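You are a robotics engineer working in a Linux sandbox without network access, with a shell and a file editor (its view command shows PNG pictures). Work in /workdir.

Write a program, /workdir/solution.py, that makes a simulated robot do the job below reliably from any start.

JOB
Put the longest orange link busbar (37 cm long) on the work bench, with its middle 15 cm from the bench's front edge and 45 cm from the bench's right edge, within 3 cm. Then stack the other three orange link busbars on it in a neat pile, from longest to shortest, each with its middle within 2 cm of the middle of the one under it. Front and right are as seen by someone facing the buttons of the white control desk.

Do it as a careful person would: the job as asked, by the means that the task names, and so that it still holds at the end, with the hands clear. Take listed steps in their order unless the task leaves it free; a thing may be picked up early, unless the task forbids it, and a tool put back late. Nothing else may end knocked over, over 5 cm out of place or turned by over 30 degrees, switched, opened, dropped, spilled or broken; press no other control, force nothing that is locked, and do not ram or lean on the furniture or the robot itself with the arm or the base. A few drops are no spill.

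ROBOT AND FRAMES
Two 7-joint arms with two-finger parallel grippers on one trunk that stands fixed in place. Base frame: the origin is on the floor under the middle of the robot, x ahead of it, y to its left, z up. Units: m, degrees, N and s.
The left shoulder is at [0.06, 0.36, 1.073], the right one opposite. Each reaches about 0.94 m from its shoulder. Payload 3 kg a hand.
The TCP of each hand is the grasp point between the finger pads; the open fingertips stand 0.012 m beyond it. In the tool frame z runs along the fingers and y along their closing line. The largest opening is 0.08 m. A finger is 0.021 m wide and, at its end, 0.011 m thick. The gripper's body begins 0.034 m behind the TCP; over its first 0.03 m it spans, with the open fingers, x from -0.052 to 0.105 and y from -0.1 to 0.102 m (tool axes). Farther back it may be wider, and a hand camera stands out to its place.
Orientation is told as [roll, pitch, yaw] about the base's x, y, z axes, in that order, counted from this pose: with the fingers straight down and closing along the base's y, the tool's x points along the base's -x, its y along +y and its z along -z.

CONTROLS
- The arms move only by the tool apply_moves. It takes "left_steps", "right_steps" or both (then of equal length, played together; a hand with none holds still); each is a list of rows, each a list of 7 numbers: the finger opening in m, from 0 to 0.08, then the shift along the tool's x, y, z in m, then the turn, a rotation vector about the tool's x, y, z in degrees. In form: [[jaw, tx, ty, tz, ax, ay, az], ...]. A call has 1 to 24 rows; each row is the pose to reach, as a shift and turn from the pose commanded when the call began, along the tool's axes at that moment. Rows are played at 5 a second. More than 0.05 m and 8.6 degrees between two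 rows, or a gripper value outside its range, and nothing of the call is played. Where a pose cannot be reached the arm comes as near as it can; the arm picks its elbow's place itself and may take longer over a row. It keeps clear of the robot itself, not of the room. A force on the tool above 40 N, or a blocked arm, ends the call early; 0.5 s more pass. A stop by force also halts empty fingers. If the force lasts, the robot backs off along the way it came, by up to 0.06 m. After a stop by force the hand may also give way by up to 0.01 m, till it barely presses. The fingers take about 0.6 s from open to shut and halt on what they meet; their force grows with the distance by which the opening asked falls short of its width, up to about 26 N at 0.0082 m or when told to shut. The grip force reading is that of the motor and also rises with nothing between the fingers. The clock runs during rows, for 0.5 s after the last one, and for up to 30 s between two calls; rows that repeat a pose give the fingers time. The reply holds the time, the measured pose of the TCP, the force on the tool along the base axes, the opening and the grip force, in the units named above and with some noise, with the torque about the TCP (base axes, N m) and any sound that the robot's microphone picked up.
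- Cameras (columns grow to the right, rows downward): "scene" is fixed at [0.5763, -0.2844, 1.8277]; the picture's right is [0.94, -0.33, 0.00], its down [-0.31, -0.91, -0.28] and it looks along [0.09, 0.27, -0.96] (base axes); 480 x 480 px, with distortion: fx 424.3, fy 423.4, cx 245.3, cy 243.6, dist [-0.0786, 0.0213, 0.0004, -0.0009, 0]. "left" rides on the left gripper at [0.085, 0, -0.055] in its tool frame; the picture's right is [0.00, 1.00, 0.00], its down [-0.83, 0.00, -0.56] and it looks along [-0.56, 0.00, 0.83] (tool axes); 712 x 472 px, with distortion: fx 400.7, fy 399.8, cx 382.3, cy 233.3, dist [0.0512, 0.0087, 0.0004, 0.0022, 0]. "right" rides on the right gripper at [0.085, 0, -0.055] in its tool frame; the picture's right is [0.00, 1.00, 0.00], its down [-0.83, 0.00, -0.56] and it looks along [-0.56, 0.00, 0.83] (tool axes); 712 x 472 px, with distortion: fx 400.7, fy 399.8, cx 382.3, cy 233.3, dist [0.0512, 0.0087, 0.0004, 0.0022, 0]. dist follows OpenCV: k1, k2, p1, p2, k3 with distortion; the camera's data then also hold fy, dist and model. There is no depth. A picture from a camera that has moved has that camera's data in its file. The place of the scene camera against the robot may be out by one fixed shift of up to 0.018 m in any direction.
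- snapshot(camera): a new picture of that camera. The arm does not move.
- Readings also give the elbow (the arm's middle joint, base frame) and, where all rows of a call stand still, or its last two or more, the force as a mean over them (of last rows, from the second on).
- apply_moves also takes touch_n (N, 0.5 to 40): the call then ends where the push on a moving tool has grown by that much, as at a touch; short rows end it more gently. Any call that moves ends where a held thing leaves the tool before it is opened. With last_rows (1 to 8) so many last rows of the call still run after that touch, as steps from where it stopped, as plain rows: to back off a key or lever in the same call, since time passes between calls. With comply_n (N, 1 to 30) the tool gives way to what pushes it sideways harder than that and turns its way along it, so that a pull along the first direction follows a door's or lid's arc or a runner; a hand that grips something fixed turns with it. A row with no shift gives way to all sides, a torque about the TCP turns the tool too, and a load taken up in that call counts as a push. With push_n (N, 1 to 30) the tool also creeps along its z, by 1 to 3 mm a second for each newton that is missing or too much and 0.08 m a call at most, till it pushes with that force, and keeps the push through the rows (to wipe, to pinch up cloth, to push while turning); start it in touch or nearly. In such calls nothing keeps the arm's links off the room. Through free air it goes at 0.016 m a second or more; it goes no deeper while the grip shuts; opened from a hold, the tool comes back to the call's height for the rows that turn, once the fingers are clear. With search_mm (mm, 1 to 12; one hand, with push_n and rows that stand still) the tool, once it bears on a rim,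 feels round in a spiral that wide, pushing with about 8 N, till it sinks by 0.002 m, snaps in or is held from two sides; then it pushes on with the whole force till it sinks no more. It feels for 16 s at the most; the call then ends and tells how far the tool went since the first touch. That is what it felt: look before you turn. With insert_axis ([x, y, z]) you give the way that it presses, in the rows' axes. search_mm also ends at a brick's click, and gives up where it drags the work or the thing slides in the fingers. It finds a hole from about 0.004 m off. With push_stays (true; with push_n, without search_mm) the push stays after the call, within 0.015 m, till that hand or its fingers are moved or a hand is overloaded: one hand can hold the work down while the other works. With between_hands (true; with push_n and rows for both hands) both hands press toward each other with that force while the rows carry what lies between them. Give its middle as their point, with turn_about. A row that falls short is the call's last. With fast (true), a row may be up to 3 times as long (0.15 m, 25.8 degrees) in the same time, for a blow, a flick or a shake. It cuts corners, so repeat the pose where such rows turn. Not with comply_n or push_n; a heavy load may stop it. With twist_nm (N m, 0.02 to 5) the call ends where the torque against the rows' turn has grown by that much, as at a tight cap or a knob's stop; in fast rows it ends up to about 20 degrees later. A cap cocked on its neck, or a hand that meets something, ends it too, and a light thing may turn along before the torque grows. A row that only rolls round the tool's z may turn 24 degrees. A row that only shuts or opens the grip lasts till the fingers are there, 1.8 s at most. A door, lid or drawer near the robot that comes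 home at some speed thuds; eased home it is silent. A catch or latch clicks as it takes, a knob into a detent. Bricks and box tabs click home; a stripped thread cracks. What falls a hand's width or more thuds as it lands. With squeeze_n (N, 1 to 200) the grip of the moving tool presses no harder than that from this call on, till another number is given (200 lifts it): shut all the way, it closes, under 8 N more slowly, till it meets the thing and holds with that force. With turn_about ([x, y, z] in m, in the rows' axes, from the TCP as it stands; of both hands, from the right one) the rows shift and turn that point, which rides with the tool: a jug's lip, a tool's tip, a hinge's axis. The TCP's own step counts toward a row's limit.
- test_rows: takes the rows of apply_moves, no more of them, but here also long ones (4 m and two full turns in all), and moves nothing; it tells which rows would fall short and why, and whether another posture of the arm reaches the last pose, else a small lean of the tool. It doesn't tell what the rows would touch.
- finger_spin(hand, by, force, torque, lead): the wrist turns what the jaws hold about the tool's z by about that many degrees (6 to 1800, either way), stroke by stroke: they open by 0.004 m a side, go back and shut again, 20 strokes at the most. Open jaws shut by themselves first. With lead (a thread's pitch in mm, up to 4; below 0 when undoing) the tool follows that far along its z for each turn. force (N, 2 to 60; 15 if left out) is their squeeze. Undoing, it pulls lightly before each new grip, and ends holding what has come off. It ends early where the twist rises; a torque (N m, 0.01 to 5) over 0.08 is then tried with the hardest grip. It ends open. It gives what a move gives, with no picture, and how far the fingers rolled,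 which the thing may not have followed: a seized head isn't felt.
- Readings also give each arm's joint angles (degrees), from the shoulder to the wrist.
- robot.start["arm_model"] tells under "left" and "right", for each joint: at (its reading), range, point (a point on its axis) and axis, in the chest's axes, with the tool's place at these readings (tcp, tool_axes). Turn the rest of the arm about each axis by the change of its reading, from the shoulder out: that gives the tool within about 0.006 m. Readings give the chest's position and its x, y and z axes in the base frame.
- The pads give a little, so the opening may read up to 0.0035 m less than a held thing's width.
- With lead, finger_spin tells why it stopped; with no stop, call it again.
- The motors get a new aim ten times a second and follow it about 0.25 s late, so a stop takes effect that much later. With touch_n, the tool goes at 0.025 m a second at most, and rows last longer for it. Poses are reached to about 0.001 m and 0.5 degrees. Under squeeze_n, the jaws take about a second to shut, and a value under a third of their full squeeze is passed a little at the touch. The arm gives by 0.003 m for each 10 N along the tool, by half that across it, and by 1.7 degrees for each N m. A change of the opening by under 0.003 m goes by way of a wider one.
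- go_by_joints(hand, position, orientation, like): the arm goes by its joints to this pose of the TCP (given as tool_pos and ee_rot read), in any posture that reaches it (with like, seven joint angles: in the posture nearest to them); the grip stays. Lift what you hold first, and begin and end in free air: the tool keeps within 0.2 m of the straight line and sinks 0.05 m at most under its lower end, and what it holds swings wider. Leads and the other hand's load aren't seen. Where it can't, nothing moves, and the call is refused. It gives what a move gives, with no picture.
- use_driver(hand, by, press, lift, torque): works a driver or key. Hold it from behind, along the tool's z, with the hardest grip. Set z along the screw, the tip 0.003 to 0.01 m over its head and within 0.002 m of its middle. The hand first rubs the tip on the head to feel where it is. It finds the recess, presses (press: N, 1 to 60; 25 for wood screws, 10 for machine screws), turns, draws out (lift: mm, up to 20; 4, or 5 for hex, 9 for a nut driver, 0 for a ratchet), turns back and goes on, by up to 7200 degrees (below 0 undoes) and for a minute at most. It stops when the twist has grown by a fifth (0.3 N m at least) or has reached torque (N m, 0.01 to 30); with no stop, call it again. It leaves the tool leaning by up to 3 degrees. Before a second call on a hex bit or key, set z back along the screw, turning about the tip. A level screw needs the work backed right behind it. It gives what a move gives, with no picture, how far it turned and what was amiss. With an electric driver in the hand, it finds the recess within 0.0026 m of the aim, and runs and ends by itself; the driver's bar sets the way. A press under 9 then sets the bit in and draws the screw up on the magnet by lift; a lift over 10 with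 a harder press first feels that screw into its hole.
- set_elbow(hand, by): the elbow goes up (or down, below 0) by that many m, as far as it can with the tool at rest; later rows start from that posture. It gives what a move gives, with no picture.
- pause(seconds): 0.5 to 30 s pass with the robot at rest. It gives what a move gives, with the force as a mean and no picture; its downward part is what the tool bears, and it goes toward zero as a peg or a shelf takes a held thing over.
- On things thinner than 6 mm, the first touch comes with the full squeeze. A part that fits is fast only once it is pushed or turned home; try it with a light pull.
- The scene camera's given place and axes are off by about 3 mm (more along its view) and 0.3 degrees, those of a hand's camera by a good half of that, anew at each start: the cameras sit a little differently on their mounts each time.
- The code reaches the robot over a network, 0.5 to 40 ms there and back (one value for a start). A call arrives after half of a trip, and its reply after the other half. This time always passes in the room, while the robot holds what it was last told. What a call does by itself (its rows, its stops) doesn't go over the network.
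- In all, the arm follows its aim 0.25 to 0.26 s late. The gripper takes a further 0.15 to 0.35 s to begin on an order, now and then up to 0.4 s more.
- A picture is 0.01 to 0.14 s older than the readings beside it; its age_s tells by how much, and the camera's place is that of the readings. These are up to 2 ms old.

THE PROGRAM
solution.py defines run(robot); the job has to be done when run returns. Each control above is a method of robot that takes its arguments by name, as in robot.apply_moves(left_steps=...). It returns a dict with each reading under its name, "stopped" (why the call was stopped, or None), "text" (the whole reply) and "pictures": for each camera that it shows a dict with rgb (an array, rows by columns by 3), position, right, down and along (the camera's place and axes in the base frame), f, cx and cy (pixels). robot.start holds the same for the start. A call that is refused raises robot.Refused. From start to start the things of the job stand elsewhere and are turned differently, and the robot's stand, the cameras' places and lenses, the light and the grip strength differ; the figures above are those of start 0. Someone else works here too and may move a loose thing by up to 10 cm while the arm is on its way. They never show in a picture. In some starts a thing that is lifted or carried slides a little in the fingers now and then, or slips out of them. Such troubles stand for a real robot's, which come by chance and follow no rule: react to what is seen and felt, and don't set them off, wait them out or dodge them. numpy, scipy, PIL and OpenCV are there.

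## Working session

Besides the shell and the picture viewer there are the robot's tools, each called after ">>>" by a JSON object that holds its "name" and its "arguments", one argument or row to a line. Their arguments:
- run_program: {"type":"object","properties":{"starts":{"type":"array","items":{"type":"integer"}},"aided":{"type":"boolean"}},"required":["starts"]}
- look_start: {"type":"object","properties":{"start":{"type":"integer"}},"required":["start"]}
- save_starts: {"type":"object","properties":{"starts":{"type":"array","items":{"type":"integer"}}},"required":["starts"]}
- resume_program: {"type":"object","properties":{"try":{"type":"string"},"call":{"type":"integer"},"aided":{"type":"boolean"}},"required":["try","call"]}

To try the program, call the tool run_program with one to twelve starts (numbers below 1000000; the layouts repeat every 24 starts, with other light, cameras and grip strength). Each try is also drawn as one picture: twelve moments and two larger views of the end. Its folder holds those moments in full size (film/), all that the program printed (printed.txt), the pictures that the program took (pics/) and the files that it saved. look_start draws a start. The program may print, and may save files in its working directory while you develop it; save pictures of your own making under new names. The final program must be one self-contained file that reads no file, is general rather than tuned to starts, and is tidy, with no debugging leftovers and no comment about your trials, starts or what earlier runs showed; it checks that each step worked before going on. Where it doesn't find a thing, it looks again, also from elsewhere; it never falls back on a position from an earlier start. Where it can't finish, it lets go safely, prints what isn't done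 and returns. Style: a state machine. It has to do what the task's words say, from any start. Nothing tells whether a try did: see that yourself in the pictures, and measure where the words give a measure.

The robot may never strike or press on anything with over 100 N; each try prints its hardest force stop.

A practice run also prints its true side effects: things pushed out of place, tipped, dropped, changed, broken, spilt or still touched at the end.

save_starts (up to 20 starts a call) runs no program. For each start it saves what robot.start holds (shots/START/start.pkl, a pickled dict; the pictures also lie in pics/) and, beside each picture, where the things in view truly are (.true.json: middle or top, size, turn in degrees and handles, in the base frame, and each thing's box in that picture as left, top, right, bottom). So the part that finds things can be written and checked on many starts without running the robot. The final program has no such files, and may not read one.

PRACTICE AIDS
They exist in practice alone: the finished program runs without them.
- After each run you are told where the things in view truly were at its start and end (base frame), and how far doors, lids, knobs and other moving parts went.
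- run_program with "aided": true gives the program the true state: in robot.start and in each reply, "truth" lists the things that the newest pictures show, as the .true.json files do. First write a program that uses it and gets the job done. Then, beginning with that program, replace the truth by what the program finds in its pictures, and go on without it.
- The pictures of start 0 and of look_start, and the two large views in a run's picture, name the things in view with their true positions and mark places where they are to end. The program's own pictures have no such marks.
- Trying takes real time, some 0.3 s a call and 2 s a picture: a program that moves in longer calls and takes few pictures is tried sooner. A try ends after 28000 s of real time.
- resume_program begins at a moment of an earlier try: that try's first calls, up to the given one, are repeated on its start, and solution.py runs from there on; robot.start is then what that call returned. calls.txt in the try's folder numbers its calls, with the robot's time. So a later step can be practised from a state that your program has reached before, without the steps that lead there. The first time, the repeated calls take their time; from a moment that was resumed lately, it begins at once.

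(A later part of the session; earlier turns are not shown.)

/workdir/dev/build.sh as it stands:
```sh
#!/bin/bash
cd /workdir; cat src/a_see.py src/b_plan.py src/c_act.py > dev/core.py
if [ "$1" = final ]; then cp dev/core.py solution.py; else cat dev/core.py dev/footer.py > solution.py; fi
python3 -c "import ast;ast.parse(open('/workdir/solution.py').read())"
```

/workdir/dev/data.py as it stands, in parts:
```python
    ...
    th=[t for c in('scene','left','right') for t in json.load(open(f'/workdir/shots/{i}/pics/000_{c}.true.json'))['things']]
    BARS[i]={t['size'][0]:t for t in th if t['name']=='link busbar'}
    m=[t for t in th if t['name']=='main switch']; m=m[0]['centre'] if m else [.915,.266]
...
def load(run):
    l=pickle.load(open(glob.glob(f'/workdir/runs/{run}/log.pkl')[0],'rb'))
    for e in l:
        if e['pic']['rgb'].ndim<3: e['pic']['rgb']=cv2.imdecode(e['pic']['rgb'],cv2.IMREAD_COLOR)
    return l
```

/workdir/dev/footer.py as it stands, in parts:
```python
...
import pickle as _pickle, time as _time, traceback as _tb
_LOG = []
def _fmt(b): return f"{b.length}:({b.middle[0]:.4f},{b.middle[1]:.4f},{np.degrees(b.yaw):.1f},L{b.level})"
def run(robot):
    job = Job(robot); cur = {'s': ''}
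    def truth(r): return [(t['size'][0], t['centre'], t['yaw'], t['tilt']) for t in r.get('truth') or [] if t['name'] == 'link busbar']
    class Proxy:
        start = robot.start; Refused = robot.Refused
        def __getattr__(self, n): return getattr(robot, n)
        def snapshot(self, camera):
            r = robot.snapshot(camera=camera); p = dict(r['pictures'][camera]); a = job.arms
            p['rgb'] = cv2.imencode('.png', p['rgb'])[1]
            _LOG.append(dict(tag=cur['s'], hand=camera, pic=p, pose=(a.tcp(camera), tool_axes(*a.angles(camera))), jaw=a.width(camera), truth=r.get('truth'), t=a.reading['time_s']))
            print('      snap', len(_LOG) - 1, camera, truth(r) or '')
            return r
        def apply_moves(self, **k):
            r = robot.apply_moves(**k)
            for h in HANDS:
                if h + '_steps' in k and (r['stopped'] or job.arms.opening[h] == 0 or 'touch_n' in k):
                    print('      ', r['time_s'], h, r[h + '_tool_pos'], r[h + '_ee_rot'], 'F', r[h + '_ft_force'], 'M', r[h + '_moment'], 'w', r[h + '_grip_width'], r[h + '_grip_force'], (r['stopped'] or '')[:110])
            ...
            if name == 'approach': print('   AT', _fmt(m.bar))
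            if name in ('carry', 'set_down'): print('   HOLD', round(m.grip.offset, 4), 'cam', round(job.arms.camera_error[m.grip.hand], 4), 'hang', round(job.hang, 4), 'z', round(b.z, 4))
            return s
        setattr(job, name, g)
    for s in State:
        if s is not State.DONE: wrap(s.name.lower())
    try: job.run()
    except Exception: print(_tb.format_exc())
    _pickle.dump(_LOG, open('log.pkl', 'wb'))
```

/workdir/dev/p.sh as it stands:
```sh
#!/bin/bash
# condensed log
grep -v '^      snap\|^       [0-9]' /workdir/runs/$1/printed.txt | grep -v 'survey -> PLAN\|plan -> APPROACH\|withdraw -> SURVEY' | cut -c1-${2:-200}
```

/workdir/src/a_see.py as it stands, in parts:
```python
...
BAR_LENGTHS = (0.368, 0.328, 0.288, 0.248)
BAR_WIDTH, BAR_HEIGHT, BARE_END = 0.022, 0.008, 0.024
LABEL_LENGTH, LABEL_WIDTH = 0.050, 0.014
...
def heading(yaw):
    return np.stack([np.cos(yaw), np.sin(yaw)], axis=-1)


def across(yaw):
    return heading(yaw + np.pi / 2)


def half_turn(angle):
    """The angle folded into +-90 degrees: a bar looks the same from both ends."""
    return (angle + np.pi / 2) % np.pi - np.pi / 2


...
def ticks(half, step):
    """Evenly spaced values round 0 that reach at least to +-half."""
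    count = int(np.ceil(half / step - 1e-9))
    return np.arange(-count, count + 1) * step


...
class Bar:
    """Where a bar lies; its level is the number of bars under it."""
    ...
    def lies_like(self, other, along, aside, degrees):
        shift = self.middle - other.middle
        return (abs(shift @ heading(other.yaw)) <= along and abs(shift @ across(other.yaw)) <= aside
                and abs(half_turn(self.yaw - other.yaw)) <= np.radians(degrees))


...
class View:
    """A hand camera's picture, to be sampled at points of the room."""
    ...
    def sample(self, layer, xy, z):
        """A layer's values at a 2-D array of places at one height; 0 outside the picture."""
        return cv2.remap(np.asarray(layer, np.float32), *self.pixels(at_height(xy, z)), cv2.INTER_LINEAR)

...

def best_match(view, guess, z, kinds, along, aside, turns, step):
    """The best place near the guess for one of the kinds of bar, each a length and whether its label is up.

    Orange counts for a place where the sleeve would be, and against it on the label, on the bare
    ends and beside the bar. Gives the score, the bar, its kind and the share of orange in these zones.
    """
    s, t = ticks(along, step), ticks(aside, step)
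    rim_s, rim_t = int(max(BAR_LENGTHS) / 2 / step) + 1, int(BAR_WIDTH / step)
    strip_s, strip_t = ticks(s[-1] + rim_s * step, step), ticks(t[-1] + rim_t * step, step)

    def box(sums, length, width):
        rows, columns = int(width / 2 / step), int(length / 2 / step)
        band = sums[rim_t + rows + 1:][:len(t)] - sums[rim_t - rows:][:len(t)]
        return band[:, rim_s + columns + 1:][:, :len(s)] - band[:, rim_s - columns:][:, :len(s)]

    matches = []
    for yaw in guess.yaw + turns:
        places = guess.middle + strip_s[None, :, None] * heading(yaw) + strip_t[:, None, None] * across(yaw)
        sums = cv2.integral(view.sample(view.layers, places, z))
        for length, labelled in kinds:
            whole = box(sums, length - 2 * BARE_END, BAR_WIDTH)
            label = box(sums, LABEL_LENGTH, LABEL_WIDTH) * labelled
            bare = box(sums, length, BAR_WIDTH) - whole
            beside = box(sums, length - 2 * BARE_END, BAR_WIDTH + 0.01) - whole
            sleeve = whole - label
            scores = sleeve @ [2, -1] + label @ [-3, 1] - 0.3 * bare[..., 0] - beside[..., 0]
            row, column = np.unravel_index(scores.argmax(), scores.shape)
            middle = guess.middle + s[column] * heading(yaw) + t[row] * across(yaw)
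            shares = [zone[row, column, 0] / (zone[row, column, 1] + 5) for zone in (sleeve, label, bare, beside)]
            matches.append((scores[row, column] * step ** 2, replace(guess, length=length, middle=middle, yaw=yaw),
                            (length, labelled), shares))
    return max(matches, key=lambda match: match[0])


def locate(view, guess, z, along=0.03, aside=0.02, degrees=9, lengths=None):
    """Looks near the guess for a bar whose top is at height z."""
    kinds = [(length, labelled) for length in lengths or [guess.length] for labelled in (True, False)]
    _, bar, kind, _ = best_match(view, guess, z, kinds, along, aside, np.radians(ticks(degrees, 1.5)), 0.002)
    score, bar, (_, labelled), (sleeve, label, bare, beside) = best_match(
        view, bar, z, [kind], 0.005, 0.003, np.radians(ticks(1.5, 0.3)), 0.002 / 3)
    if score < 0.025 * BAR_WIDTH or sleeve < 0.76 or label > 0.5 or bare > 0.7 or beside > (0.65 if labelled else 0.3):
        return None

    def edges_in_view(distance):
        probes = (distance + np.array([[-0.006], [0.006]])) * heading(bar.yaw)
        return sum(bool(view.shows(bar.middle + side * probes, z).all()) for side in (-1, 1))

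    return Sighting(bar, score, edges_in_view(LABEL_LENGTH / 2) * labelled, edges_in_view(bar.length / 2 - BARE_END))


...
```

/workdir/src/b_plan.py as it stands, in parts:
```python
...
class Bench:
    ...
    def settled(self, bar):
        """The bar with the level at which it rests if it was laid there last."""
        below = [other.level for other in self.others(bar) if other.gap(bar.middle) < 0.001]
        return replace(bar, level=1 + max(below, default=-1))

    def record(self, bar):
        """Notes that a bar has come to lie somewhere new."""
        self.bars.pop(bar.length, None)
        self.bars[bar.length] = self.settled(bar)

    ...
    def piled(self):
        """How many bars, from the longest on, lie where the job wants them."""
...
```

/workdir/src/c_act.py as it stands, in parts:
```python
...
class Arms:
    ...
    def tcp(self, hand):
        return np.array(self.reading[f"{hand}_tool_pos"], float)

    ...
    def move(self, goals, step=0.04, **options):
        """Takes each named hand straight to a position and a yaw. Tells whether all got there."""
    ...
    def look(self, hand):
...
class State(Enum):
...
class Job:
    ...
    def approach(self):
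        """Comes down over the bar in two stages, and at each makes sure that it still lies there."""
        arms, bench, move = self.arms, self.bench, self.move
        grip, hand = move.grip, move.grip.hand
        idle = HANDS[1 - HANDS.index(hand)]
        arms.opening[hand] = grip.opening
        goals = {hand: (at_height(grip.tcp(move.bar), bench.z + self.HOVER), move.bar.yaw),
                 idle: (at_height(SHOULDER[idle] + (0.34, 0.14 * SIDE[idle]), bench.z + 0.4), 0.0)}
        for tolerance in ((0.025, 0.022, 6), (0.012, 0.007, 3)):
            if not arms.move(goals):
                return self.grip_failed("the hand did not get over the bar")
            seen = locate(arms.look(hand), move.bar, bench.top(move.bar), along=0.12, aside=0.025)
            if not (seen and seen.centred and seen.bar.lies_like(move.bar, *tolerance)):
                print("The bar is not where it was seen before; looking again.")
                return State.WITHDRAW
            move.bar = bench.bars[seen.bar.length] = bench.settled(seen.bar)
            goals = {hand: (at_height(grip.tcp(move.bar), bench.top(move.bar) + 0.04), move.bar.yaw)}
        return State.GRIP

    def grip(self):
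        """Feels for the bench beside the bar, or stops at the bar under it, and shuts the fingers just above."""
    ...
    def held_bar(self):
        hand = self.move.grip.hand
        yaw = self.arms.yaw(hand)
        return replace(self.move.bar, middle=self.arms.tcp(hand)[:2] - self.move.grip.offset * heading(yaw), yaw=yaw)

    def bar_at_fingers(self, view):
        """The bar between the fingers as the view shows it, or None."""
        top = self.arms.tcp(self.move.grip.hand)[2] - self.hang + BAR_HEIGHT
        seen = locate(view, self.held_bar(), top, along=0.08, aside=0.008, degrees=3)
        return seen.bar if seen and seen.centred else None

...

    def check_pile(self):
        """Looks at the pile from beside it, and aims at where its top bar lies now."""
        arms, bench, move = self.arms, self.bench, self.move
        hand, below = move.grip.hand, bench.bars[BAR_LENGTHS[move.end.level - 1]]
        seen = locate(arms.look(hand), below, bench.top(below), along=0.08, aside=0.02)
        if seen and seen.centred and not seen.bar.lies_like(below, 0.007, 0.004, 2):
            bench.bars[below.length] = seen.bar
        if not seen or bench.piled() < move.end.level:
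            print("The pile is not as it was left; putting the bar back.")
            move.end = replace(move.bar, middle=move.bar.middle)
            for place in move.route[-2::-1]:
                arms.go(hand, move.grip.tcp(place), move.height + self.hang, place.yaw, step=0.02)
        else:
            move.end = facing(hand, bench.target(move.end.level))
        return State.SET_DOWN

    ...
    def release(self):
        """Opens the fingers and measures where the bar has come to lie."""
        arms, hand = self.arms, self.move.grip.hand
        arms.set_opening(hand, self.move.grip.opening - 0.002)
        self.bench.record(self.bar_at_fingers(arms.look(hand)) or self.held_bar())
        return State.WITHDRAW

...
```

View /workdir/dev/m.png

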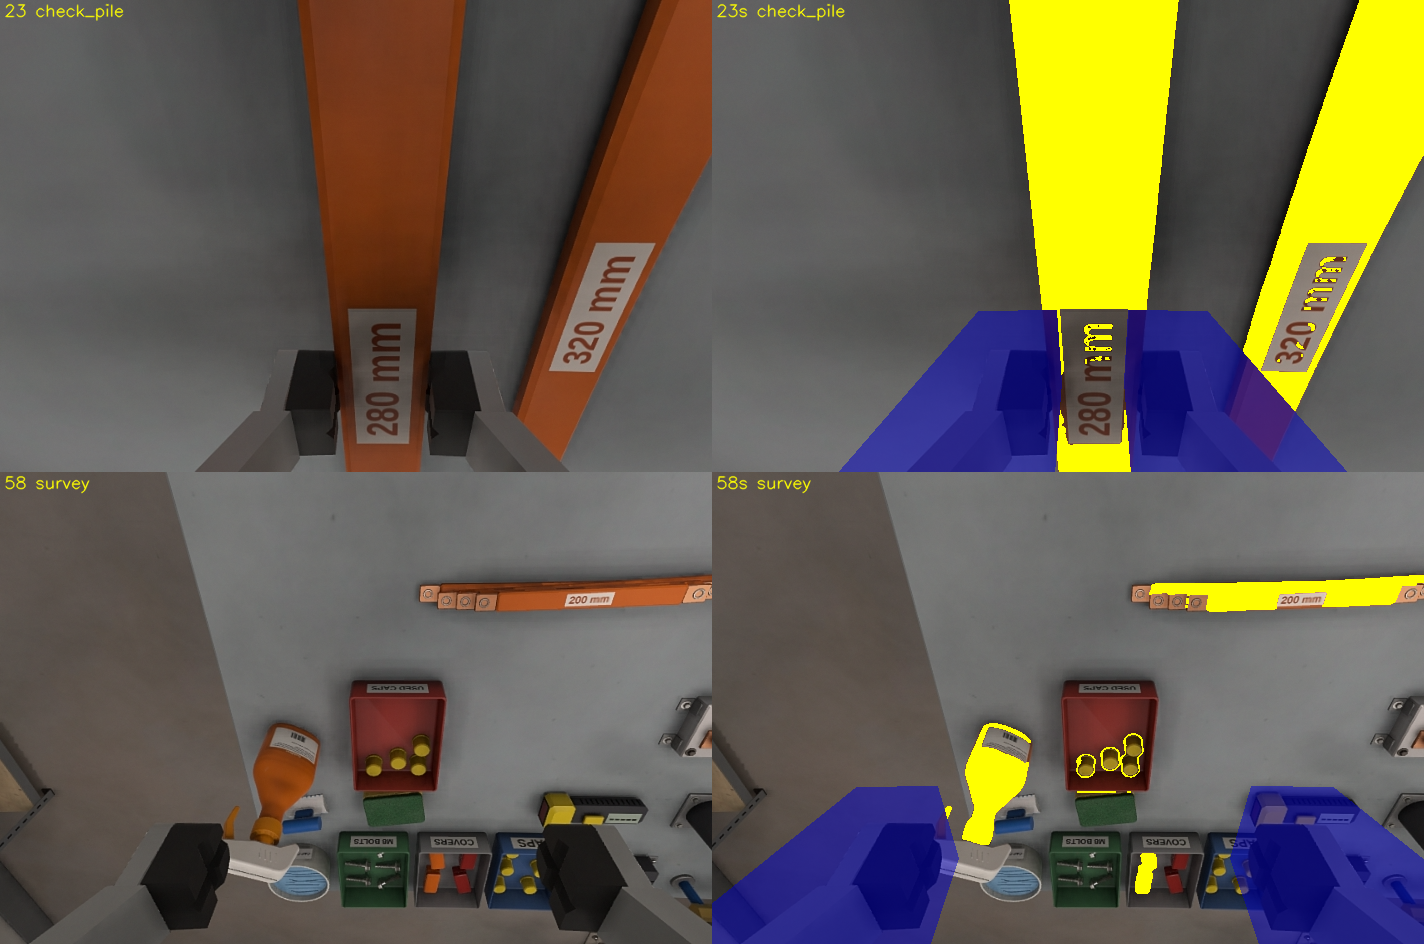

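```bash
cd /workdir && python3 - <<'E'
p='src/a_see.py'; s=open(p).read()
a=s.index('def best_match'); b=s.index('def locate')
s=s[:a]+'''def best_match(view, guess, z, kinds, along, aside, turns, step):
    """The best place near the guess for one of the kinds of bar, each a length and whether its label is up.

    Orange counts for a place where the sleeve would be, and against it on the label, on the bare
    ends and beside the bar. There it must also show at the foot's height, or it is just the bar's
    flank. Gives the score, the bar, its kind and the share of orange in these four zones.
    """
    s, t = ticks(along, step), ticks(aside, step)
    rim_s, rim_t = int(max(BAR_LENGTHS) / 2 / step) + 1, int(BAR_WIDTH / step)
    strip_s, strip_t = ticks(s[-1] + rim_s * step, step), ticks(t[-1] + rim_t * step, step)

    def box(sums, length, width):
        rows, columns = int(width / 2 / step), int(length / 2 / step)
        band = sums[rim_t + rows + 1:][:len(t)] - sums[rim_t - rows:][:len(t)]
        return band[:, rim_s + columns + 1:][:, :len(s)] - band[:, rim_s - columns:][:, :len(s)]

    matches = []
    for yaw in guess.yaw + turns:
        places = guess.middle + strip_s[None, :, None] * heading(yaw) + strip_t[:, None, None] * across(yaw)
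        top, foot = (view.sample(view.layers, places, z - depth) for depth in (0, (guess.level + 1) * BAR_HEIGHT))
        top, solid = cv2.integral(top), cv2.integral(np.minimum(top, foot))
        for length, labelled in kinds:
            sleeved = length - 2 * BARE_END
            label = box(top, LABEL_LENGTH, LABEL_WIDTH) * labelled
            sleeve = box(top, sleeved, BAR_WIDTH) - label
            bare = box(top, length, BAR_WIDTH) - sleeve - label
            beside = box(solid, sleeved, BAR_WIDTH + 0.01) - box(solid, sleeved, BAR_WIDTH)
            scores = sleeve @ [2, -1] + label @ [-3, 1] - 0.3 * bare[..., 0] - beside[..., 0]
            row, column = np.unravel_index(scores.argmax(), scores.shape)
            bar = replace(guess, length=length, middle=guess.middle + s[column] * heading(yaw) + t[row] * across(yaw), yaw=yaw)
            shares = [zone[row, column, 0] / (zone[row, column, 1] + 5) for zone in (sleeve, label, bare, beside)]
            matches.append((scores[row, column] * step ** 2, bar, (length, labelled), shares))
    return max(matches, key=lambda match: match[0])


'''+s[b:]
open(p,'w').write(s)
p='src/c_act.py'; s=open(p).read()
s=s.replace("return replace(self.move.bar, middle=self.arms.tcp(hand)[:2] - self.move.grip.offset * heading(yaw), yaw=yaw)","return Bar(self.move.bar.length, self.arms.tcp(hand)[:2] - self.move.grip.offset * heading(yaw), yaw)")
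open(p,'w').write(s)
E
cat > dev/t10.py <<'E'
# locate on logged views against the truth
import sys;sys.path[:0]=['dev']
from data import *
import core
from core import *
rng=np.random.default_rng(0)
last=[]
bm=core.best_match
def spy(*a):
    r=bm(*a); last[:]=[r]; return r
core.best_match=spy
for run in sys.argv[2:]:
  for k,e in enumerate(load(run)):
    if not re.search(sys.argv[1],e['tag']) or not e['truth']: continue
    v=View(e['pic'],*e['pose'],e['jaw']); T=[t for t in e['truth'] if t['name']=='link busbar']; tcp=e['pose'][0]
    for t in T:
        c=np.array(t['centre']); d=np.linalg.norm(c[:2]-tcp[:2]); held=e['jaw']<.03 and d<.13 and c[2]>tcp[2]-.012
        if any(np.linalg.norm(np.array(o['centre'][:2])-c[:2])<.02 and o['centre'][2]>c[2] for o in T): continue
        lv=0 if held else int(round((c[2]-.864)/.008))
        if e['tag']=='survey':
            if lv==0 or e['hand']=='left': continue
        elif d>.08 or (e['tag']=='check_pile' and held): continue
        b=Bar(t['size'][0],c[:2],np.radians(t['yaw']),lv); g=replace(b,middle=b.middle+rng.normal(0,.003,2),yaw=b.yaw+rng.normal(0,.02))
        s=locate(v,g,c[2]+.004,along=.08,lengths=BAR_LENGTHS if e['tag']=='survey' else None); sc,f,kind,sh=last[0]; dm=f.middle-b.middle
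        print(k,e['tag'],b.length,lv,'OK' if s else 'FAIL',kind,f"al {dm@heading(b.yaw)*1e3:.1f} as {dm@across(b.yaw)*1e3:.1f} yaw {np.degrees(half_turn(f.yaw-b.yaw)):.1f} sc {sc*1e3:.2f}",np.round(sh,2),s and (s.label_edges,s.ends))
E
bash dev/build.sh; python3 dev/t10.py 'check_pile|survey|release' 006_start0;  python3 dev/t10.py 'side' 004_start23
```

```text
10 release 0.328 0 OK (0.328, True) al -2.3 as -0.3 yaw -0.5 sc 2.07 [0.94 0.19 0.   0.  ] (1, 0)
17 release 0.368 0 OK (0.368, True) al -4.4 as -0.4 yaw 0.4 sc 2.20 [0.9  0.06 0.   0.  ] (2, 0)
23 check_pile 0.368 0 OK (0.368, True) al -4.0 as -1.5 yaw 2.2 sc 1.78 [0.9 0.1 0.  0. ] (2, 0)
25 release 0.328 1 OK (0.328, True) al -3.0 as 0.8 yaw -0.9 sc 2.28 [0.93 0.07 0.   0.02] (2, 0)
26 survey 0.328 1 OK (0.328, True) al -2.4 as 0.3 yaw -0.5 sc 5.18 [0.95 0.08 0.17 0.09] (2, 2)
32 release 0.288 0 OK (0.288, True) al 1.6 as 1.1 yaw -0.1 sc 2.07 [0.93 0.13 0.   0.  ] (2, 0)
33 survey 0.328 1 OK (0.328, True) al -2.4 as 0.1 yaw -0.7 sc 5.21 [0.95 0.07 0.2  0.09] (2, 2)
38 check_pile 0.328 1 OK (0.328, True) al -2.5 as 0.7 yaw -1.4 sc 1.95 [0.89 0.05 0.   0.  ] (2, 0)
40 release 0.288 2 OK (0.288, True) al -2.9 as -0.6 yaw 0.3 sc 1.99 [0.86 0.06 0.   0.  ] (2, 0)
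41 survey 0.288 2 OK (0.288, True) al -2.1 as -0.2 yaw -0.3 sc 4.42 [0.93 0.05 0.13 0.04] (2, 2)
47 release 0.248 0 OK (0.248, True) al -1.3 as -0.3 yaw -0.2 sc 1.88 [0.91 0.18 0.   0.01] (2, 0)
48 survey 0.288 2 OK (0.288, True) al -1.2 as 0.3 yaw -0.2 sc 4.41 [0.93 0.06 0.13 0.05] (2, 2)
53 check_pile 0.288 2 OK (0.288, True) al -3.6 as 0.7 yaw -1.5 sc 2.02 [0.88 0.03 0.   0.01] (2, 0)
55 release 0.248 3 OK (0.248, True) al 2.8 as 0.9 yaw -0.1 sc 2.02 [0.86 0.06 0.   0.  ] (2, 0)
56 survey 0.248 3 OK (0.248, True) al 1.5 as -0.1 yaw -0.6 sc 3.65 [0.92 0.04 0.11 0.02] (2, 2)
58 survey 0.248 3 OK (0.248, True) al 3.1 as -0.5 yaw -0.5 sc 3.75 [0.93 0.03 0.15 0.03] (2, 2)
63 check_pile 0.288 2 OK (0.288, True) al -2.5 as 0.2 yaw -1.4 sc 1.98 [0.88 0.03 0.   0.  ] (2, 0)
65 release 0.248 3 OK (0.248, True) al 3.4 as -0.3 yaw 0.2 sc 2.08 [0.87 0.06 0.   0.  ] (2, 0)
66 survey 0.248 3 OK (0.248, True) al 2.6 as -0.1 yaw 0.2 sc 3.67 [0.93 0.06 0.11 0.02] (2, 2)
68 survey 0.248 3 OK (0.248, True) al 3.1 as 0.1 yaw 0.4 sc 3.71 [0.94 0.06 0.15 0.03] (2, 2)
14 side 0.368 0 OK (0.368, True) al -1.6 as 1.0 yaw 0.4 sc 2.22 [0.92 0.07 0.   0.  ] (2, 0)
14 side 0.328 0 OK (0.328, True) al -1.7 as 0.9 yaw -0.5 sc 2.12 [0.95 0.04 0.   0.  ] (2, 0)
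22 side 0.328 1 OK (0.328, True) al -2.3 as 1.2 yaw -1.1 sc 2.26 [0.94 0.07 0.   0.  ] (2, 0)
22 side 0.288 0 OK (0.288, True) al -2.8 as 0.9 yaw 0.0 sc 2.10 [0.95 0.05 0.   0.  ] (2, 0)
39 side 0.288 2 OK (0.288, True) al -2.0 as 1.7 yaw -0.8 sc 2.14 [0.9  0.03 0.   0.  ] (2, 0)
39 side 0.248 0 OK (0.248, True) al 1.7 as -0.4 yaw 0.2 sc 1.95 [0.9  0.05 0.   0.  ] (2, 0)
```

```bash
cd /workdir && python3 - <<'E'
p='src/c_act.py'; s=open(p).read()
s=s.replace("not seen.bar.lies_like(below, 0.007, 0.004, 2)","not seen.bar.lies_like(below, 0.007, 0.005, 4)")
s=s.replace('''        self.bench.record(self.bar_at_fingers(arms.look(hand)) or self.held_bar())
''','''        laid, seen = self.held_bar(), self.bar_at_fingers(arms.look(hand))
        self.bench.record(seen if seen and not seen.lies_like(laid, 0.003, 0.003, 2) else laid)
''')
s=s.replace('''            move.bar = bench.bars[seen.bar.length] = bench.settled(seen.bar)
''','''            move.bar = bench.bars[seen.bar.length] = bench.settled(seen.bar)
            if move.bar.length in BAR_LENGTHS[:bench.piled()]:
                return State.WITHDRAW
''')
open(p,'w').write(s)
p='dev/footer.py'; s=open(p).read()
s=s.replace("_LOG = []\n","""_LOG = []
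_TXT = []
_print = print
def print(*a):
    _TXT.append(' '.join(map(str, a)))
    if not _TXT[-1].startswith((' ', '[')): _print(*a)
""")
s=s.replace("    _pickle.dump(","    open('log.txt', 'w').write('\\n'.join(_TXT))\n    _pickle.dump(")
s=s.replace("""            print('      snap', len(_LOG) - 1, camera, truth(r) or '')
""","""            print('      snap', len(_LOG) - 1, camera, truth(r) or '')
            for L, c, y, t in truth(r):
                o = cur.get(L)
                if o and job.arms.opening[camera] != 0 and cur['s'] != 'release' and (np.hypot(c[0] - o[0][0], c[1] - o[0][1]) > .003 or abs((y - o[1] + 90) % 180 - 90) > 2): print('   TRUTH moved', L, o, '->', (c, y, t), 'snap', len(_LOG) - 1)
                cur[L] = (c, y, t)
""")
open(p,'w').write(s)
E
sed -i 's/printed.txt/log.txt/' dev/p.sh; bash dev/build.sh
```

```text
(no output)
```

>>> {"name": "run_program", "arguments": {
  "starts": [1,2,4,7,11,14,15,19],
  "aided": true
}}

```text
start 1: the program ran to its end; ended at 237 s after 160 calls; force stops 0; side effects: none; picture: runs/007_start1/film.png
truly, at the start (base frame, m): link busbar middle [0.536, -0.114, 0.864], turned -90.0 degrees; bench front strip top [0.645, 0.64, 0.86], turned -90.0 degrees; link busbar middle [0.71, -0.073, 0.864], turned 121.0 degrees; link busbar middle [0.58, 0.25, 0.864], turned -90.0 degrees; link busbar middle [0.647, 0.31, 0.864], turned 86.0 degrees; used cap bin middle [0.865, -0.32, 0.882], turned -90.0 degrees; main switch middle [0.815, 0.316, 0.927], turned to 90.0 degrees (shut 0.0, open 90.0); used port cap middle [0.885, -0.282, 0.875], turned -90.0 degrees; mode switch middle [0.815, 0.381, 0.927], turned to 0.0 degrees (shut 0.0, open 90.0); used port cap middle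 [0.911, -0.316, 0.875], turned -90.0 degrees; used port cap middle [0.923, -0.285, 0.875], turned -90.0 degrees; degreaser bottle middle [0.88, -0.48, 0.972], turned 60.0 degrees; used port cap middle [0.925, -0.353, 0.875], turned -90.0 degrees; knurled nut middle [0.86, 0.125, 0.901], turned -90.0 degrees; vacuum switch middle [0.815, 0.446, 0.927], turned to 0.0 degrees (shut 0.0, open 90.0)
truly, at the end (base frame, m): link busbar middle [0.658, -0.115, 0.864], turned -90.0 degrees; bench front strip top [0.645, 0.64, 0.86], turned -90.0 degrees; link busbar middle [0.658, -0.115, 0.872], turned 90.0 degrees; link busbar middle [0.66, -0.114, 0.88], turned -90.0 degrees; link busbar middle [0.66, -0.113, 0.888], turned 90.0 degrees
truly, parts that move: main switch turns from 0 (shut) to 90 (open) degrees: 90 at the start, 90 to 90 on the way, 90 at the end; mode switch turns from 0 (shut) to 90 (open) degrees: 0 at the start, 0 to 0 on the way, 0 at the end; vacuum switch turns from 0 (shut) to 90 (open) degrees: 0 at the start, 0 to 0 on the way, 0 at the end; degreaser bottle trigger turns from 0 (shut) to 20 (open) degrees: -0 at the start, -0 to -0 on the way, -0 at the end; scanner button slides from 0 (shut) to 3 (open) mm: -0 at the start, -0 to -0 on the way, -0 at the end; swing across button slides from 0 (shut) to 4 (open) mm: -0 at the start, -0 to -0 on the way, -0 at the end; emergency stop button slides from 0 (shut) to 8 (open) mm: 0 at the start, 0 to 0 on the way, 0 at the end; reset button slides from 0 (shut) to 4 (open) mm: -0 at the start, -0 to -0 on the way, -0 at the end
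Done: the four busbars are piled at the spot, from longest to shortest.

start 2: the program ran to its end; ended at 252 s after 168 calls; force stops 0; side effects: none; picture: runs/007_start2/film.png
truly, at the start (base frame, m): link busbar middle [0.591, -0.226, 0.864], turned -90.0 degrees; bench front strip top [0.695, 0.64, 0.86], turned -90.0 degrees; link busbar middle [0.767, -0.166, 0.864], turned 96.0 degrees; link busbar middle [0.632, 0.232, 0.864], turned 93.0 degrees; link busbar middle [0.73, 0.25, 0.864], turned -90.0 degrees; main switch middle [0.865, 0.316, 0.927], turned to 90.0 degrees (shut 0.0, open 90.0); mode switch middle [0.865, 0.381, 0.927], turned to 0.0 degrees (shut 0.0, open 90.0); vacuum switch middle [0.865, 0.446, 0.927], turned to 0.0 degrees (shut 0.0, open 90.0); swing across button middle [0.865, 0.505, 0.923], slid to -0.0 (shut 0.0, open 0.004); knurled nut middle [0.91, 0.125, 0.901], turned -90.0 degrees; emergency stop button middle [0.988, 0.321, 0.944], slid to 0.0 (shut 0.0, open 0.008); lower button middle [0.865, 0.56, 0.923], slid to -0.0 (shut 0.0, open 0.004); reset button middle [0.947, 0.45, 0.923], slid to -0.0 (shut 0.0, open 0.004)
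truly, at the end (base frame, m): link busbar middle [0.708, -0.117, 0.864], turned -90.0 degrees; bench front strip top [0.695, 0.64, 0.86], turned -90.0 degrees; link busbar middle [0.708, -0.118, 0.872], turned 90.0 degrees; link busbar middle [0.708, -0.117, 0.88], turned 91.0 degrees; link busbar middle [0.708, -0.117, 0.888], turned -90.0 degrees
truly, parts that move: main switch turns from 0 (shut) to 90 (open) degrees: 90 at the start, 90 to 90 on the way, 90 at the end; mode switch turns from 0 (shut) to 90 (open) degrees: 0 at the start, 0 to 0 on the way, 0 at the end; vacuum switch turns from 0 (shut) to 90 (open) degrees: 0 at the start, 0 to 0 on the way, 0 at the end; swing across button slides from 0 (shut) to 4 (open) mm: -0 at the start, -0 to -0 on the way, -0 at the end; emergency stop button slides from 0 (shut) to 8 (open) mm: 0 at the start, 0 to 0 on the way, 0 at the end; lower button slides from 0 (shut) to 4 (open) mm: -0 at the start, -0 to -0 on the way, -0 at the end; reset button slides from 0 (shut) to 4 (open) mm: -0 at the start, -0 to -0 on the way, -0 at the end; scanner button slides from 0 (shut) to 3 (open) mm: -0 at the start, -0 to -0 on the way, -0 at the end
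The bar is not where it was seen before; looking again.
Done: the four busbars are piled at the spot, from longest to shortest.

start 4: the program ran to its end; ended at 236 s after 160 calls; force stops 0; side effects: none; picture: runs/007_start4/film.png
truly, at the start (base frame, m): link busbar middle [0.59, -0.188, 0.864], turned -90.0 degrees; link busbar middle [0.785, -0.085, 0.864], turned -121.0 degrees; link busbar middle [0.63, 0.25, 0.864], turned -90.0 degrees; link busbar middle [0.73, 0.25, 0.864], turned -90.0 degrees; main switch middle [0.865, 0.316, 0.927], turned to 90.0 degrees (shut 0.0, open 90.0); mode switch middle [0.865, 0.381, 0.927], turned to 0.0 degrees (shut 0.0, open 90.0); vacuum switch middle [0.865, 0.446, 0.927], turned to 0.0 degrees (shut 0.0, open 90.0); knurled nut middle [0.91, 0.125, 0.901], turned -90.0 degrees; swing across button middle [0.865, 0.505, 0.923], slid to -0.0 (shut 0.0, open 0.004); used cap bin middle [0.915, -0.32, 0.882], turned -90.0 degrees
truly, at the end (base frame, m): link busbar middle [0.705, -0.112, 0.864], turned -90.0 degrees; bench front strip top [0.695, 0.64, 0.86], turned -90.0 degrees; link busbar middle [0.706, -0.111, 0.872], turned -89.0 degrees; link busbar middle [0.705, -0.113, 0.88], turned -89.0 degrees; link busbar middle [0.705, -0.11, 0.888], turned -90.0 degrees
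truly, parts that move: main switch turns from 0 (shut) to 90 (open) degrees: 90 at the start, 90 to 90 on the way, 90 at the end; mode switch turns from 0 (shut) to 90 (open) degrees: 0 at the start, 0 to 0 on the way, 0 at the end; vacuum switch turns from 0 (shut) to 90 (open) degrees: 0 at the start, 0 to 0 on the way, 0 at the end; swing across button slides from 0 (shut) to 4 (open) mm: -0 at the start, -0 to -0 on the way, -0 at the end; scanner button slides from 0 (shut) to 3 (open) mm: -0 at the start, -0 to -0 on the way, -0 at the end; degreaser bottle trigger turns from 0 (shut) to 20 (open) degrees: -0 at the start, -0 to -0 on the way, -0 at the end; emergency stop button slides from 0 (shut) to 8 (open) mm: 0 at the start, 0 to 0 on the way, 0 at the end; reset button slides from 0 (shut) to 4 (open) mm: -0 at the start, -0 to -0 on the way, -0 at the end
Done: the four busbars are piled at the spot, from longest to shortest.

start 7: the program ran to its end; ended at 626 s after 355 calls; force stops 0; side effects: none; picture: runs/007_start7/film.png
truly, at the start (base frame, m): link busbar middle [0.65, -0.2, 0.864], turned -90.0 degrees; bench front strip top [0.745, 0.59, 0.86], turned -90.0 degrees; link busbar middle [0.86, -0.163, 0.864], turned 155.0 degrees; link busbar middle [0.68, 0.2, 0.864], turned -90.0 degrees; link busbar middle [0.78, 0.2, 0.864], turned -90.0 degrees; main switch middle [0.915, 0.266, 0.927], turned to 90.0 degrees (shut 0.0, open 90.0); mode switch middle [0.915, 0.331, 0.927], turned to 0.0 degrees (shut 0.0, open 90.0); vacuum switch middle [0.915, 0.396, 0.927], turned to 0.0 degrees (shut 0.0, open 90.0); swing across button middle [0.915, 0.455, 0.923], slid to -0.0 (shut 0.0, open 0.004); lower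 button middle [0.915, 0.51, 0.923], slid to -0.0 (shut 0.0, open 0.004)
truly, at the end (base frame, m): link busbar middle [0.757, -0.168, 0.864], turned -89.0 degrees; bench front strip top [0.745, 0.59, 0.86], turned -90.0 degrees; link busbar middle [0.758, -0.168, 0.872], turned 91.0 degrees; link busbar middle [0.757, -0.167, 0.88], turned -89.0 degrees; link busbar middle [0.78, 0.2, 0.864], turned -90.0 degrees
truly, parts that move: main switch turns from 0 (shut) to 90 (open) degrees: 90 at the start, 90 to 90 on the way, 90 at the end; mode switch turns from 0 (shut) to 90 (open) degrees: 0 at the start, 0 to 0 on the way, 0 at the end; vacuum switch turns from 0 (shut) to 90 (open) degrees: 0 at the start, 0 to 0 on the way, 0 at the end; swing across button slides from 0 (shut) to 4 (open) mm: -0 at the start, -0 to -0 on the way, -0 at the end; lower button slides from 0 (shut) to 4 (open) mm: -0 at the start, -0 to -0 on the way, -0 at the end; scanner button slides from 0 (shut) to 3 (open) mm: -0 at the start, -0 to -0 on the way, -0 at the end; degreaser bottle trigger turns from 0 (shut) to 20 (open) degrees: -0 at the start, -0 to -0 on the way, -0 at the end; emergency stop button slides from 0 (shut) to 8 (open) mm: 0 at the start, 0 to 0 on the way, 0 at the end
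The bar slipped out of the fingers.
No grip: the fingers did not close on the bar.
The bar is not where it was seen before; looking again.
The bar is not where it was seen before; looking again.
The bar is not where it was seen before; looking again.
The bar is not where it was seen before; looking again.
No grip: the fingers did not close on the bar.
No grip: the fingers did not close on the bar.
The bar is not where it was seen before; looking again.
The bar is not where it was seen before; looking again.
The bar is not where it was seen before; looking again.
The bar is not where it was seen before; looking again.
The bar is not where it was seen before; looking again.
The bar is not where it was seen before; looking again.
The bar is not where it was seen before; looking again.
The bar is not where it was seen before; looking again.
The bar is not where it was seen before; looking again.
The bar is not where it was seen before; looking again.
The bar is not where it was seen before; looking again.
The bar is not where it was seen before; looking again.
The bar is not where it was seen before; looking again.
The bar is not where it was seen before; looking again.
The bar is not where it was seen before; looking again.
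The bar is not where it was seen before; looking again.
The bar is not where it was seen before; looking again.
The bar is not where it was seen before; looking again.
The bar is not where it was seen before; looking again.
The bar is not where it was seen before; looking again.
The bar is not where it was seen before; looking again.
The bar is not where it was seen before; looking again.
The bar is not where it was seen before; looking again.
The bar is not where it was seen before; looking again.
The bar is not where it was seen before; looking again.
The bar is not where it was seen before; looking again.
The bar is not where it was seen before; looking again.
Not done: the tries ran out. Busbars that are not in their place: 37 cm, 33 cm, 29 cm, 25 cm.

start 11: the program ran to its end; ended at 634 s after 411 calls; force stops 0; side effects: none; picture: runs/007_start11/film.png
truly, at the start (base frame, m): link busbar middle [0.648, -0.235, 0.864], turned -90.0 degrees; link busbar middle [0.848, -0.15, 0.864], turned 54.0 degrees; link busbar middle [0.68, 0.2, 0.864], turned -90.0 degrees; link busbar middle [0.788, 0.258, 0.864], turned -96.0 degrees; main switch middle [0.915, 0.266, 0.927], turned to 90.0 degrees (shut 0.0, open 90.0); mode switch middle [0.915, 0.331, 0.927], turned to 0.0 degrees (shut 0.0, open 90.0); knurled nut middle [0.96, 0.075, 0.901], turned -90.0 degrees; vacuum switch middle [0.915, 0.396, 0.927], turned to 0.0 degrees (shut 0.0, open 90.0)
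truly, at the end (base frame, m): link busbar middle [0.755, -0.159, 0.864], turned -90.0 degrees; bench front strip top [0.745, 0.59, 0.86], turned -90.0 degrees; link busbar middle [0.754, -0.159, 0.872], turned 90.0 degrees; link busbar middle [0.68, 0.2, 0.864], turned -90.0 degrees; link busbar middle [0.788, 0.258, 0.864], turned -96.0 degrees
truly, parts that move: main switch turns from 0 (shut) to 90 (open) degrees: 90 at the start, 90 to 90 on the way, 90 at the end; mode switch turns from 0 (shut) to 90 (open) degrees: 0 at the start, 0 to 0 on the way, 0 at the end; vacuum switch turns from 0 (shut) to 90 (open) degrees: 0 at the start, 0 to 0 on the way, 0 at the end; scanner button slides from 0 (shut) to 3 (open) mm: -0 at the start, -0 to -0 on the way, -0 at the end; degreaser bottle trigger turns from 0 (shut) to 20 (open) degrees: -0 at the start, -0 to -0 on the way, -0 at the end
No grip: the hand did not get over the bar.
No grip: the fingers did not close on the bar.
No grip: the fingers did not close on the bar.
No grip: the fingers did not close on the bar.
No grip: the fingers did not close on the bar.
No grip: the fingers did not close on the bar.
No grip: the fingers did not close on the bar.
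The bar is not where it was seen before; looking again.
No grip: the fingers did not close on the bar.
No grip: the fingers did not close on the bar.
No grip: the fingers did not close on the bar.
The bar is not where it was seen before; looking again.
The bar is not where it was seen before; looking again.
The bar is not where it was seen before; looking again.
The bar is not where it was seen before; looking again.
The bar is not where it was seen before; looking again.
The bar is not where it was seen before; looking again.
The bar is not where it was seen before; looking again.
The bar is not where it was seen before; looking again.
The bar is not where it was seen before; looking again.
The bar is not where it was seen before; looking again.
No grip: the fingers did not close on the bar.
The bar is not where it was seen before; looking again.
No grip: the fingers did not close on the bar.
The bar is not where it was seen before; looking again.
The bar is not where it was seen before; looking again.
The bar is not where it was seen before; looking again.
The bar is not where it was seen before; looking again.
The bar is not where it was seen before; looking again.
The bar is not where it was seen before; looking again.
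The bar is not where it was seen before; looking again.
The bar is not where it was seen before; looking again.
The bar is not where it was seen before; looking again.
The bar is not where it was seen before; looking again.
The bar is not where it was seen before; looking again.
The bar is not where it was seen before; looking again.
The bar is not where it was seen before; looking again.
Not done: the tries ran out. Busbars that are not in their place: 37 cm, 33 cm, 29 cm, 25 cm.

start 14: the program ran to its end; ended at 203 s after 133 calls; force stops 0; side effects: none; picture: runs/007_start14/film.png
truly, at the start (base frame, m): link busbar middle [0.581, -0.099, 0.864], turned -90.0 degrees; bench front strip top [0.695, 0.59, 0.86], turned -90.0 degrees; link busbar middle [0.763, -0.223, 0.864], turned 84.0 degrees; link busbar middle [0.616, 0.27, 0.864], turned -98.0 degrees; link busbar middle [0.728, 0.28, 0.864], turned -108.0 degrees; mode switch middle [0.865, 0.331, 0.927], turned to 0.0 degrees (shut 0.0, open 90.0); main switch middle [0.865, 0.266, 0.927], turned to 90.0 degrees (shut 0.0, open 90.0); vacuum switch middle [0.865, 0.396, 0.927], turned to 0.0 degrees (shut 0.0, open 90.0); swing across button middle [0.865, 0.455, 0.923], slid to -0.0 (shut 0.0, open 0.004); lower button middle [0.865, 0.51, 0.923], slid to -0.0 (shut 0.0, open 0.004); reset button middle [0.947, 0.4, 0.923], slid to -0.0 (shut 0.0, open 0.004); swing square button middle [0.935, 0.455, 0.923], slid to -0.0 (shut 0.0, open 0.004)
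truly, at the end (base frame, m): link busbar middle [0.708, -0.165, 0.864], turned -90.0 degrees; bench front strip top [0.695, 0.59, 0.86], turned -90.0 degrees; link busbar middle [0.709, -0.164, 0.872], turned 90.0 degrees; link busbar middle [0.665, -0.164, 0.864], turned -90.0 degrees; link busbar middle [0.728, 0.28, 0.864], turned -108.0 degrees
truly, parts that move: mode switch turns from 0 (shut) to 90 (open) degrees: 0 at the start, 0 to 0 on the way, 0 at the end; main switch turns from 0 (shut) to 90 (open) degrees: 90 at the start, 90 to 90 on the way, 90 at the end; vacuum switch turns from 0 (shut) to 90 (open) degrees: 0 at the start, 0 to 0 on the way, 0 at the end; swing across button slides from 0 (shut) to 4 (open) mm: -0 at the start, -0 to -0 on the way, -0 at the end; lower button slides from 0 (shut) to 4 (open) mm: -0 at the start, -0 to -0 on the way, -0 at the end; reset button slides from 0 (shut) to 4 (open) mm: -0 at the start, -0 to -0 on the way, -0 at the end; swing square button slides from 0 (shut) to 4 (open) mm: -0 at the start, -0 to -0 on the way, -0 at the end; scanner button slides from 0 (shut) to 3 (open) mm: -0 at the start, -0 to -0 on the way, -0 at the end
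The bar slipped out of the fingers.
The bar slipped out of the fingers.
Not done: no safe way to move the next bar was found. Busbars that are not in their place: 29 cm, 25 cm.

start 15: the program ran to its end; ended at 265 s after 174 calls; force stops 0; side effects: none; picture: runs/007_start15/film.png
truly, at the start (base frame, m): link busbar middle [0.586, -0.168, 0.864], turned -90.0 degrees; bench front strip top [0.695, 0.54, 0.86], turned -90.0 degrees; link busbar middle [0.782, -0.206, 0.864], turned 152.0 degrees; link busbar middle [0.63, 0.15, 0.864], turned -90.0 degrees; link busbar middle [0.731, 0.251, 0.864], turned 61.0 degrees; mode switch middle [0.865, 0.281, 0.927], turned to 0.0 degrees (shut 0.0, open 90.0); main switch middle [0.865, 0.216, 0.927], turned to 90.0 degrees (shut 0.0, open 90.0); vacuum switch middle [0.865, 0.346, 0.927], turned to 0.0 degrees (shut 0.0, open 90.0); swing across button middle [0.865, 0.405, 0.923], slid to -0.0 (shut 0.0, open 0.004); lower button middle [0.865, 0.46, 0.923], slid to -0.0 (shut 0.0, open 0.004); used cap bin middle [0.915, -0.42, 0.882], turned -90.0 degrees; reset button middle [0.947, 0.35, 0.923], slid to -0.0 (shut 0.0, open 0.004); used port cap middle [0.935, -0.382, 0.875], turned -90.0 degrees; swing square button middle [0.935, 0.405, 0.923], slid to -0.0 (shut 0.0, open 0.004); emergency stop button middle [0.988, 0.221, 0.944], slid to 0.0 (shut 0.0, open 0.008); used port cap middle [0.961, -0.416, 0.875], turned -90.0 degrees
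truly, at the end (base frame, m): link busbar middle [0.706, -0.212, 0.864], turned -90.0 degrees; bench front strip top [0.695, 0.54, 0.86], turned -90.0 degrees; link busbar middle [0.707, -0.211, 0.872], turned 90.0 degrees; link busbar middle [0.706, -0.211, 0.88], turned -90.0 degrees; link busbar middle [0.706, -0.212, 0.888], turned 90.0 degrees
truly, parts that move: mode switch turns from 0 (shut) to 90 (open) degrees: 0 at the start, 0 to 0 on the way, 0 at the end; main switch turns from 0 (shut) to 90 (open) degrees: 90 at the start, 90 to 90 on the way, 90 at the end; vacuum switch turns from 0 (shut) to 90 (open) degrees: 0 at the start, 0 to 0 on the way, 0 at the end; swing across button slides from 0 (shut) to 4 (open) mm: -0 at the start, -0 to -0 on the way, -0 at the end; lower button slides from 0 (shut) to 4 (open) mm: -0 at the start, -0 to -0 on the way, -0 at the end; reset button slides from 0 (shut) to 4 (open) mm: -0 at the start, -0 to -0 on the way, -0 at the end; swing square button slides from 0 (shut) to 4 (open) mm: -0 at the start, -0 to -0 on the way, -0 at the end; emergency stop button slides from 0 (shut) to 8 (open) mm: 0 at the start, 0 to 0 on the way, 0 at the end
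The bar is not where it was seen before; looking again.
No grip: the hand did not get over the bar.
Done: the four busbars are piled at the spot, from longest to shortest.

start 19: the program ran to its end; ended at 250 s after 169 calls; force stops 0; side effects: none; picture: runs/007_start19/film.png
truly, at the start (base frame, m): link busbar middle [0.645, -0.174, 0.864], turned -90.0 degrees; bench front strip top [0.745, 0.59, 0.86], turned -90.0 degrees; link busbar middle [0.841, -0.139, 0.864], turned -51.0 degrees; link busbar middle [0.68, 0.267, 0.864], turned 78.0 degrees; link busbar middle [0.79, 0.173, 0.864], turned -88.0 degrees; main switch middle [0.915, 0.266, 0.927], turned to 90.0 degrees (shut 0.0, open 90.0); mode switch middle [0.915, 0.331, 0.927], turned to 0.0 degrees (shut 0.0, open 90.0); vacuum switch middle [0.915, 0.396, 0.927], turned to 0.0 degrees (shut 0.0, open 90.0)
truly, at the end (base frame, m): link busbar middle [0.755, -0.166, 0.864], turned -90.0 degrees; bench front strip top [0.745, 0.59, 0.86], turned -90.0 degrees; link busbar middle [0.755, -0.165, 0.872], turned -89.0 degrees; link busbar middle [0.754, -0.166, 0.88], turned 90.0 degrees; link busbar middle [0.754, -0.166, 0.888], turned -90.0 degrees
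truly, parts that move: main switch turns from 0 (shut) to 90 (open) degrees: 90 at the start, 90 to 90 on the way, 90 at the end; mode switch turns from 0 (shut) to 90 (open) degrees: 0 at the start, 0 to 0 on the way, 0 at the end; vacuum switch turns from 0 (shut) to 90 (open) degrees: 0 at the start, 0 to 0 on the way, 0 at the end; scanner button slides from 0 (shut) to 3 (open) mm: -0 at the start, -0 to -0 on the way, -0 at the end; teal pack release button turns from 0 (shut) to 8 (open) degrees: -0 at the start, -0 to -0 on the way, -0 at the end; emergency stop button slides from 0 (shut) to 8 (open) mm: 0 at the start, 0 to 0 on the way, 0 at the end; swing across button slides from 0 (shut) to 4 (open) mm: -0 at the start, -0 to -0 on the way, -0 at the end; lower button slides from 0 (shut) to 4 (open) mm: -0 at the start, -0 to -0 on the way, -0 at the end
The bar is not where it was seen before; looking again.
Done: the four busbars are piled at the spot, from longest to shortest.
```

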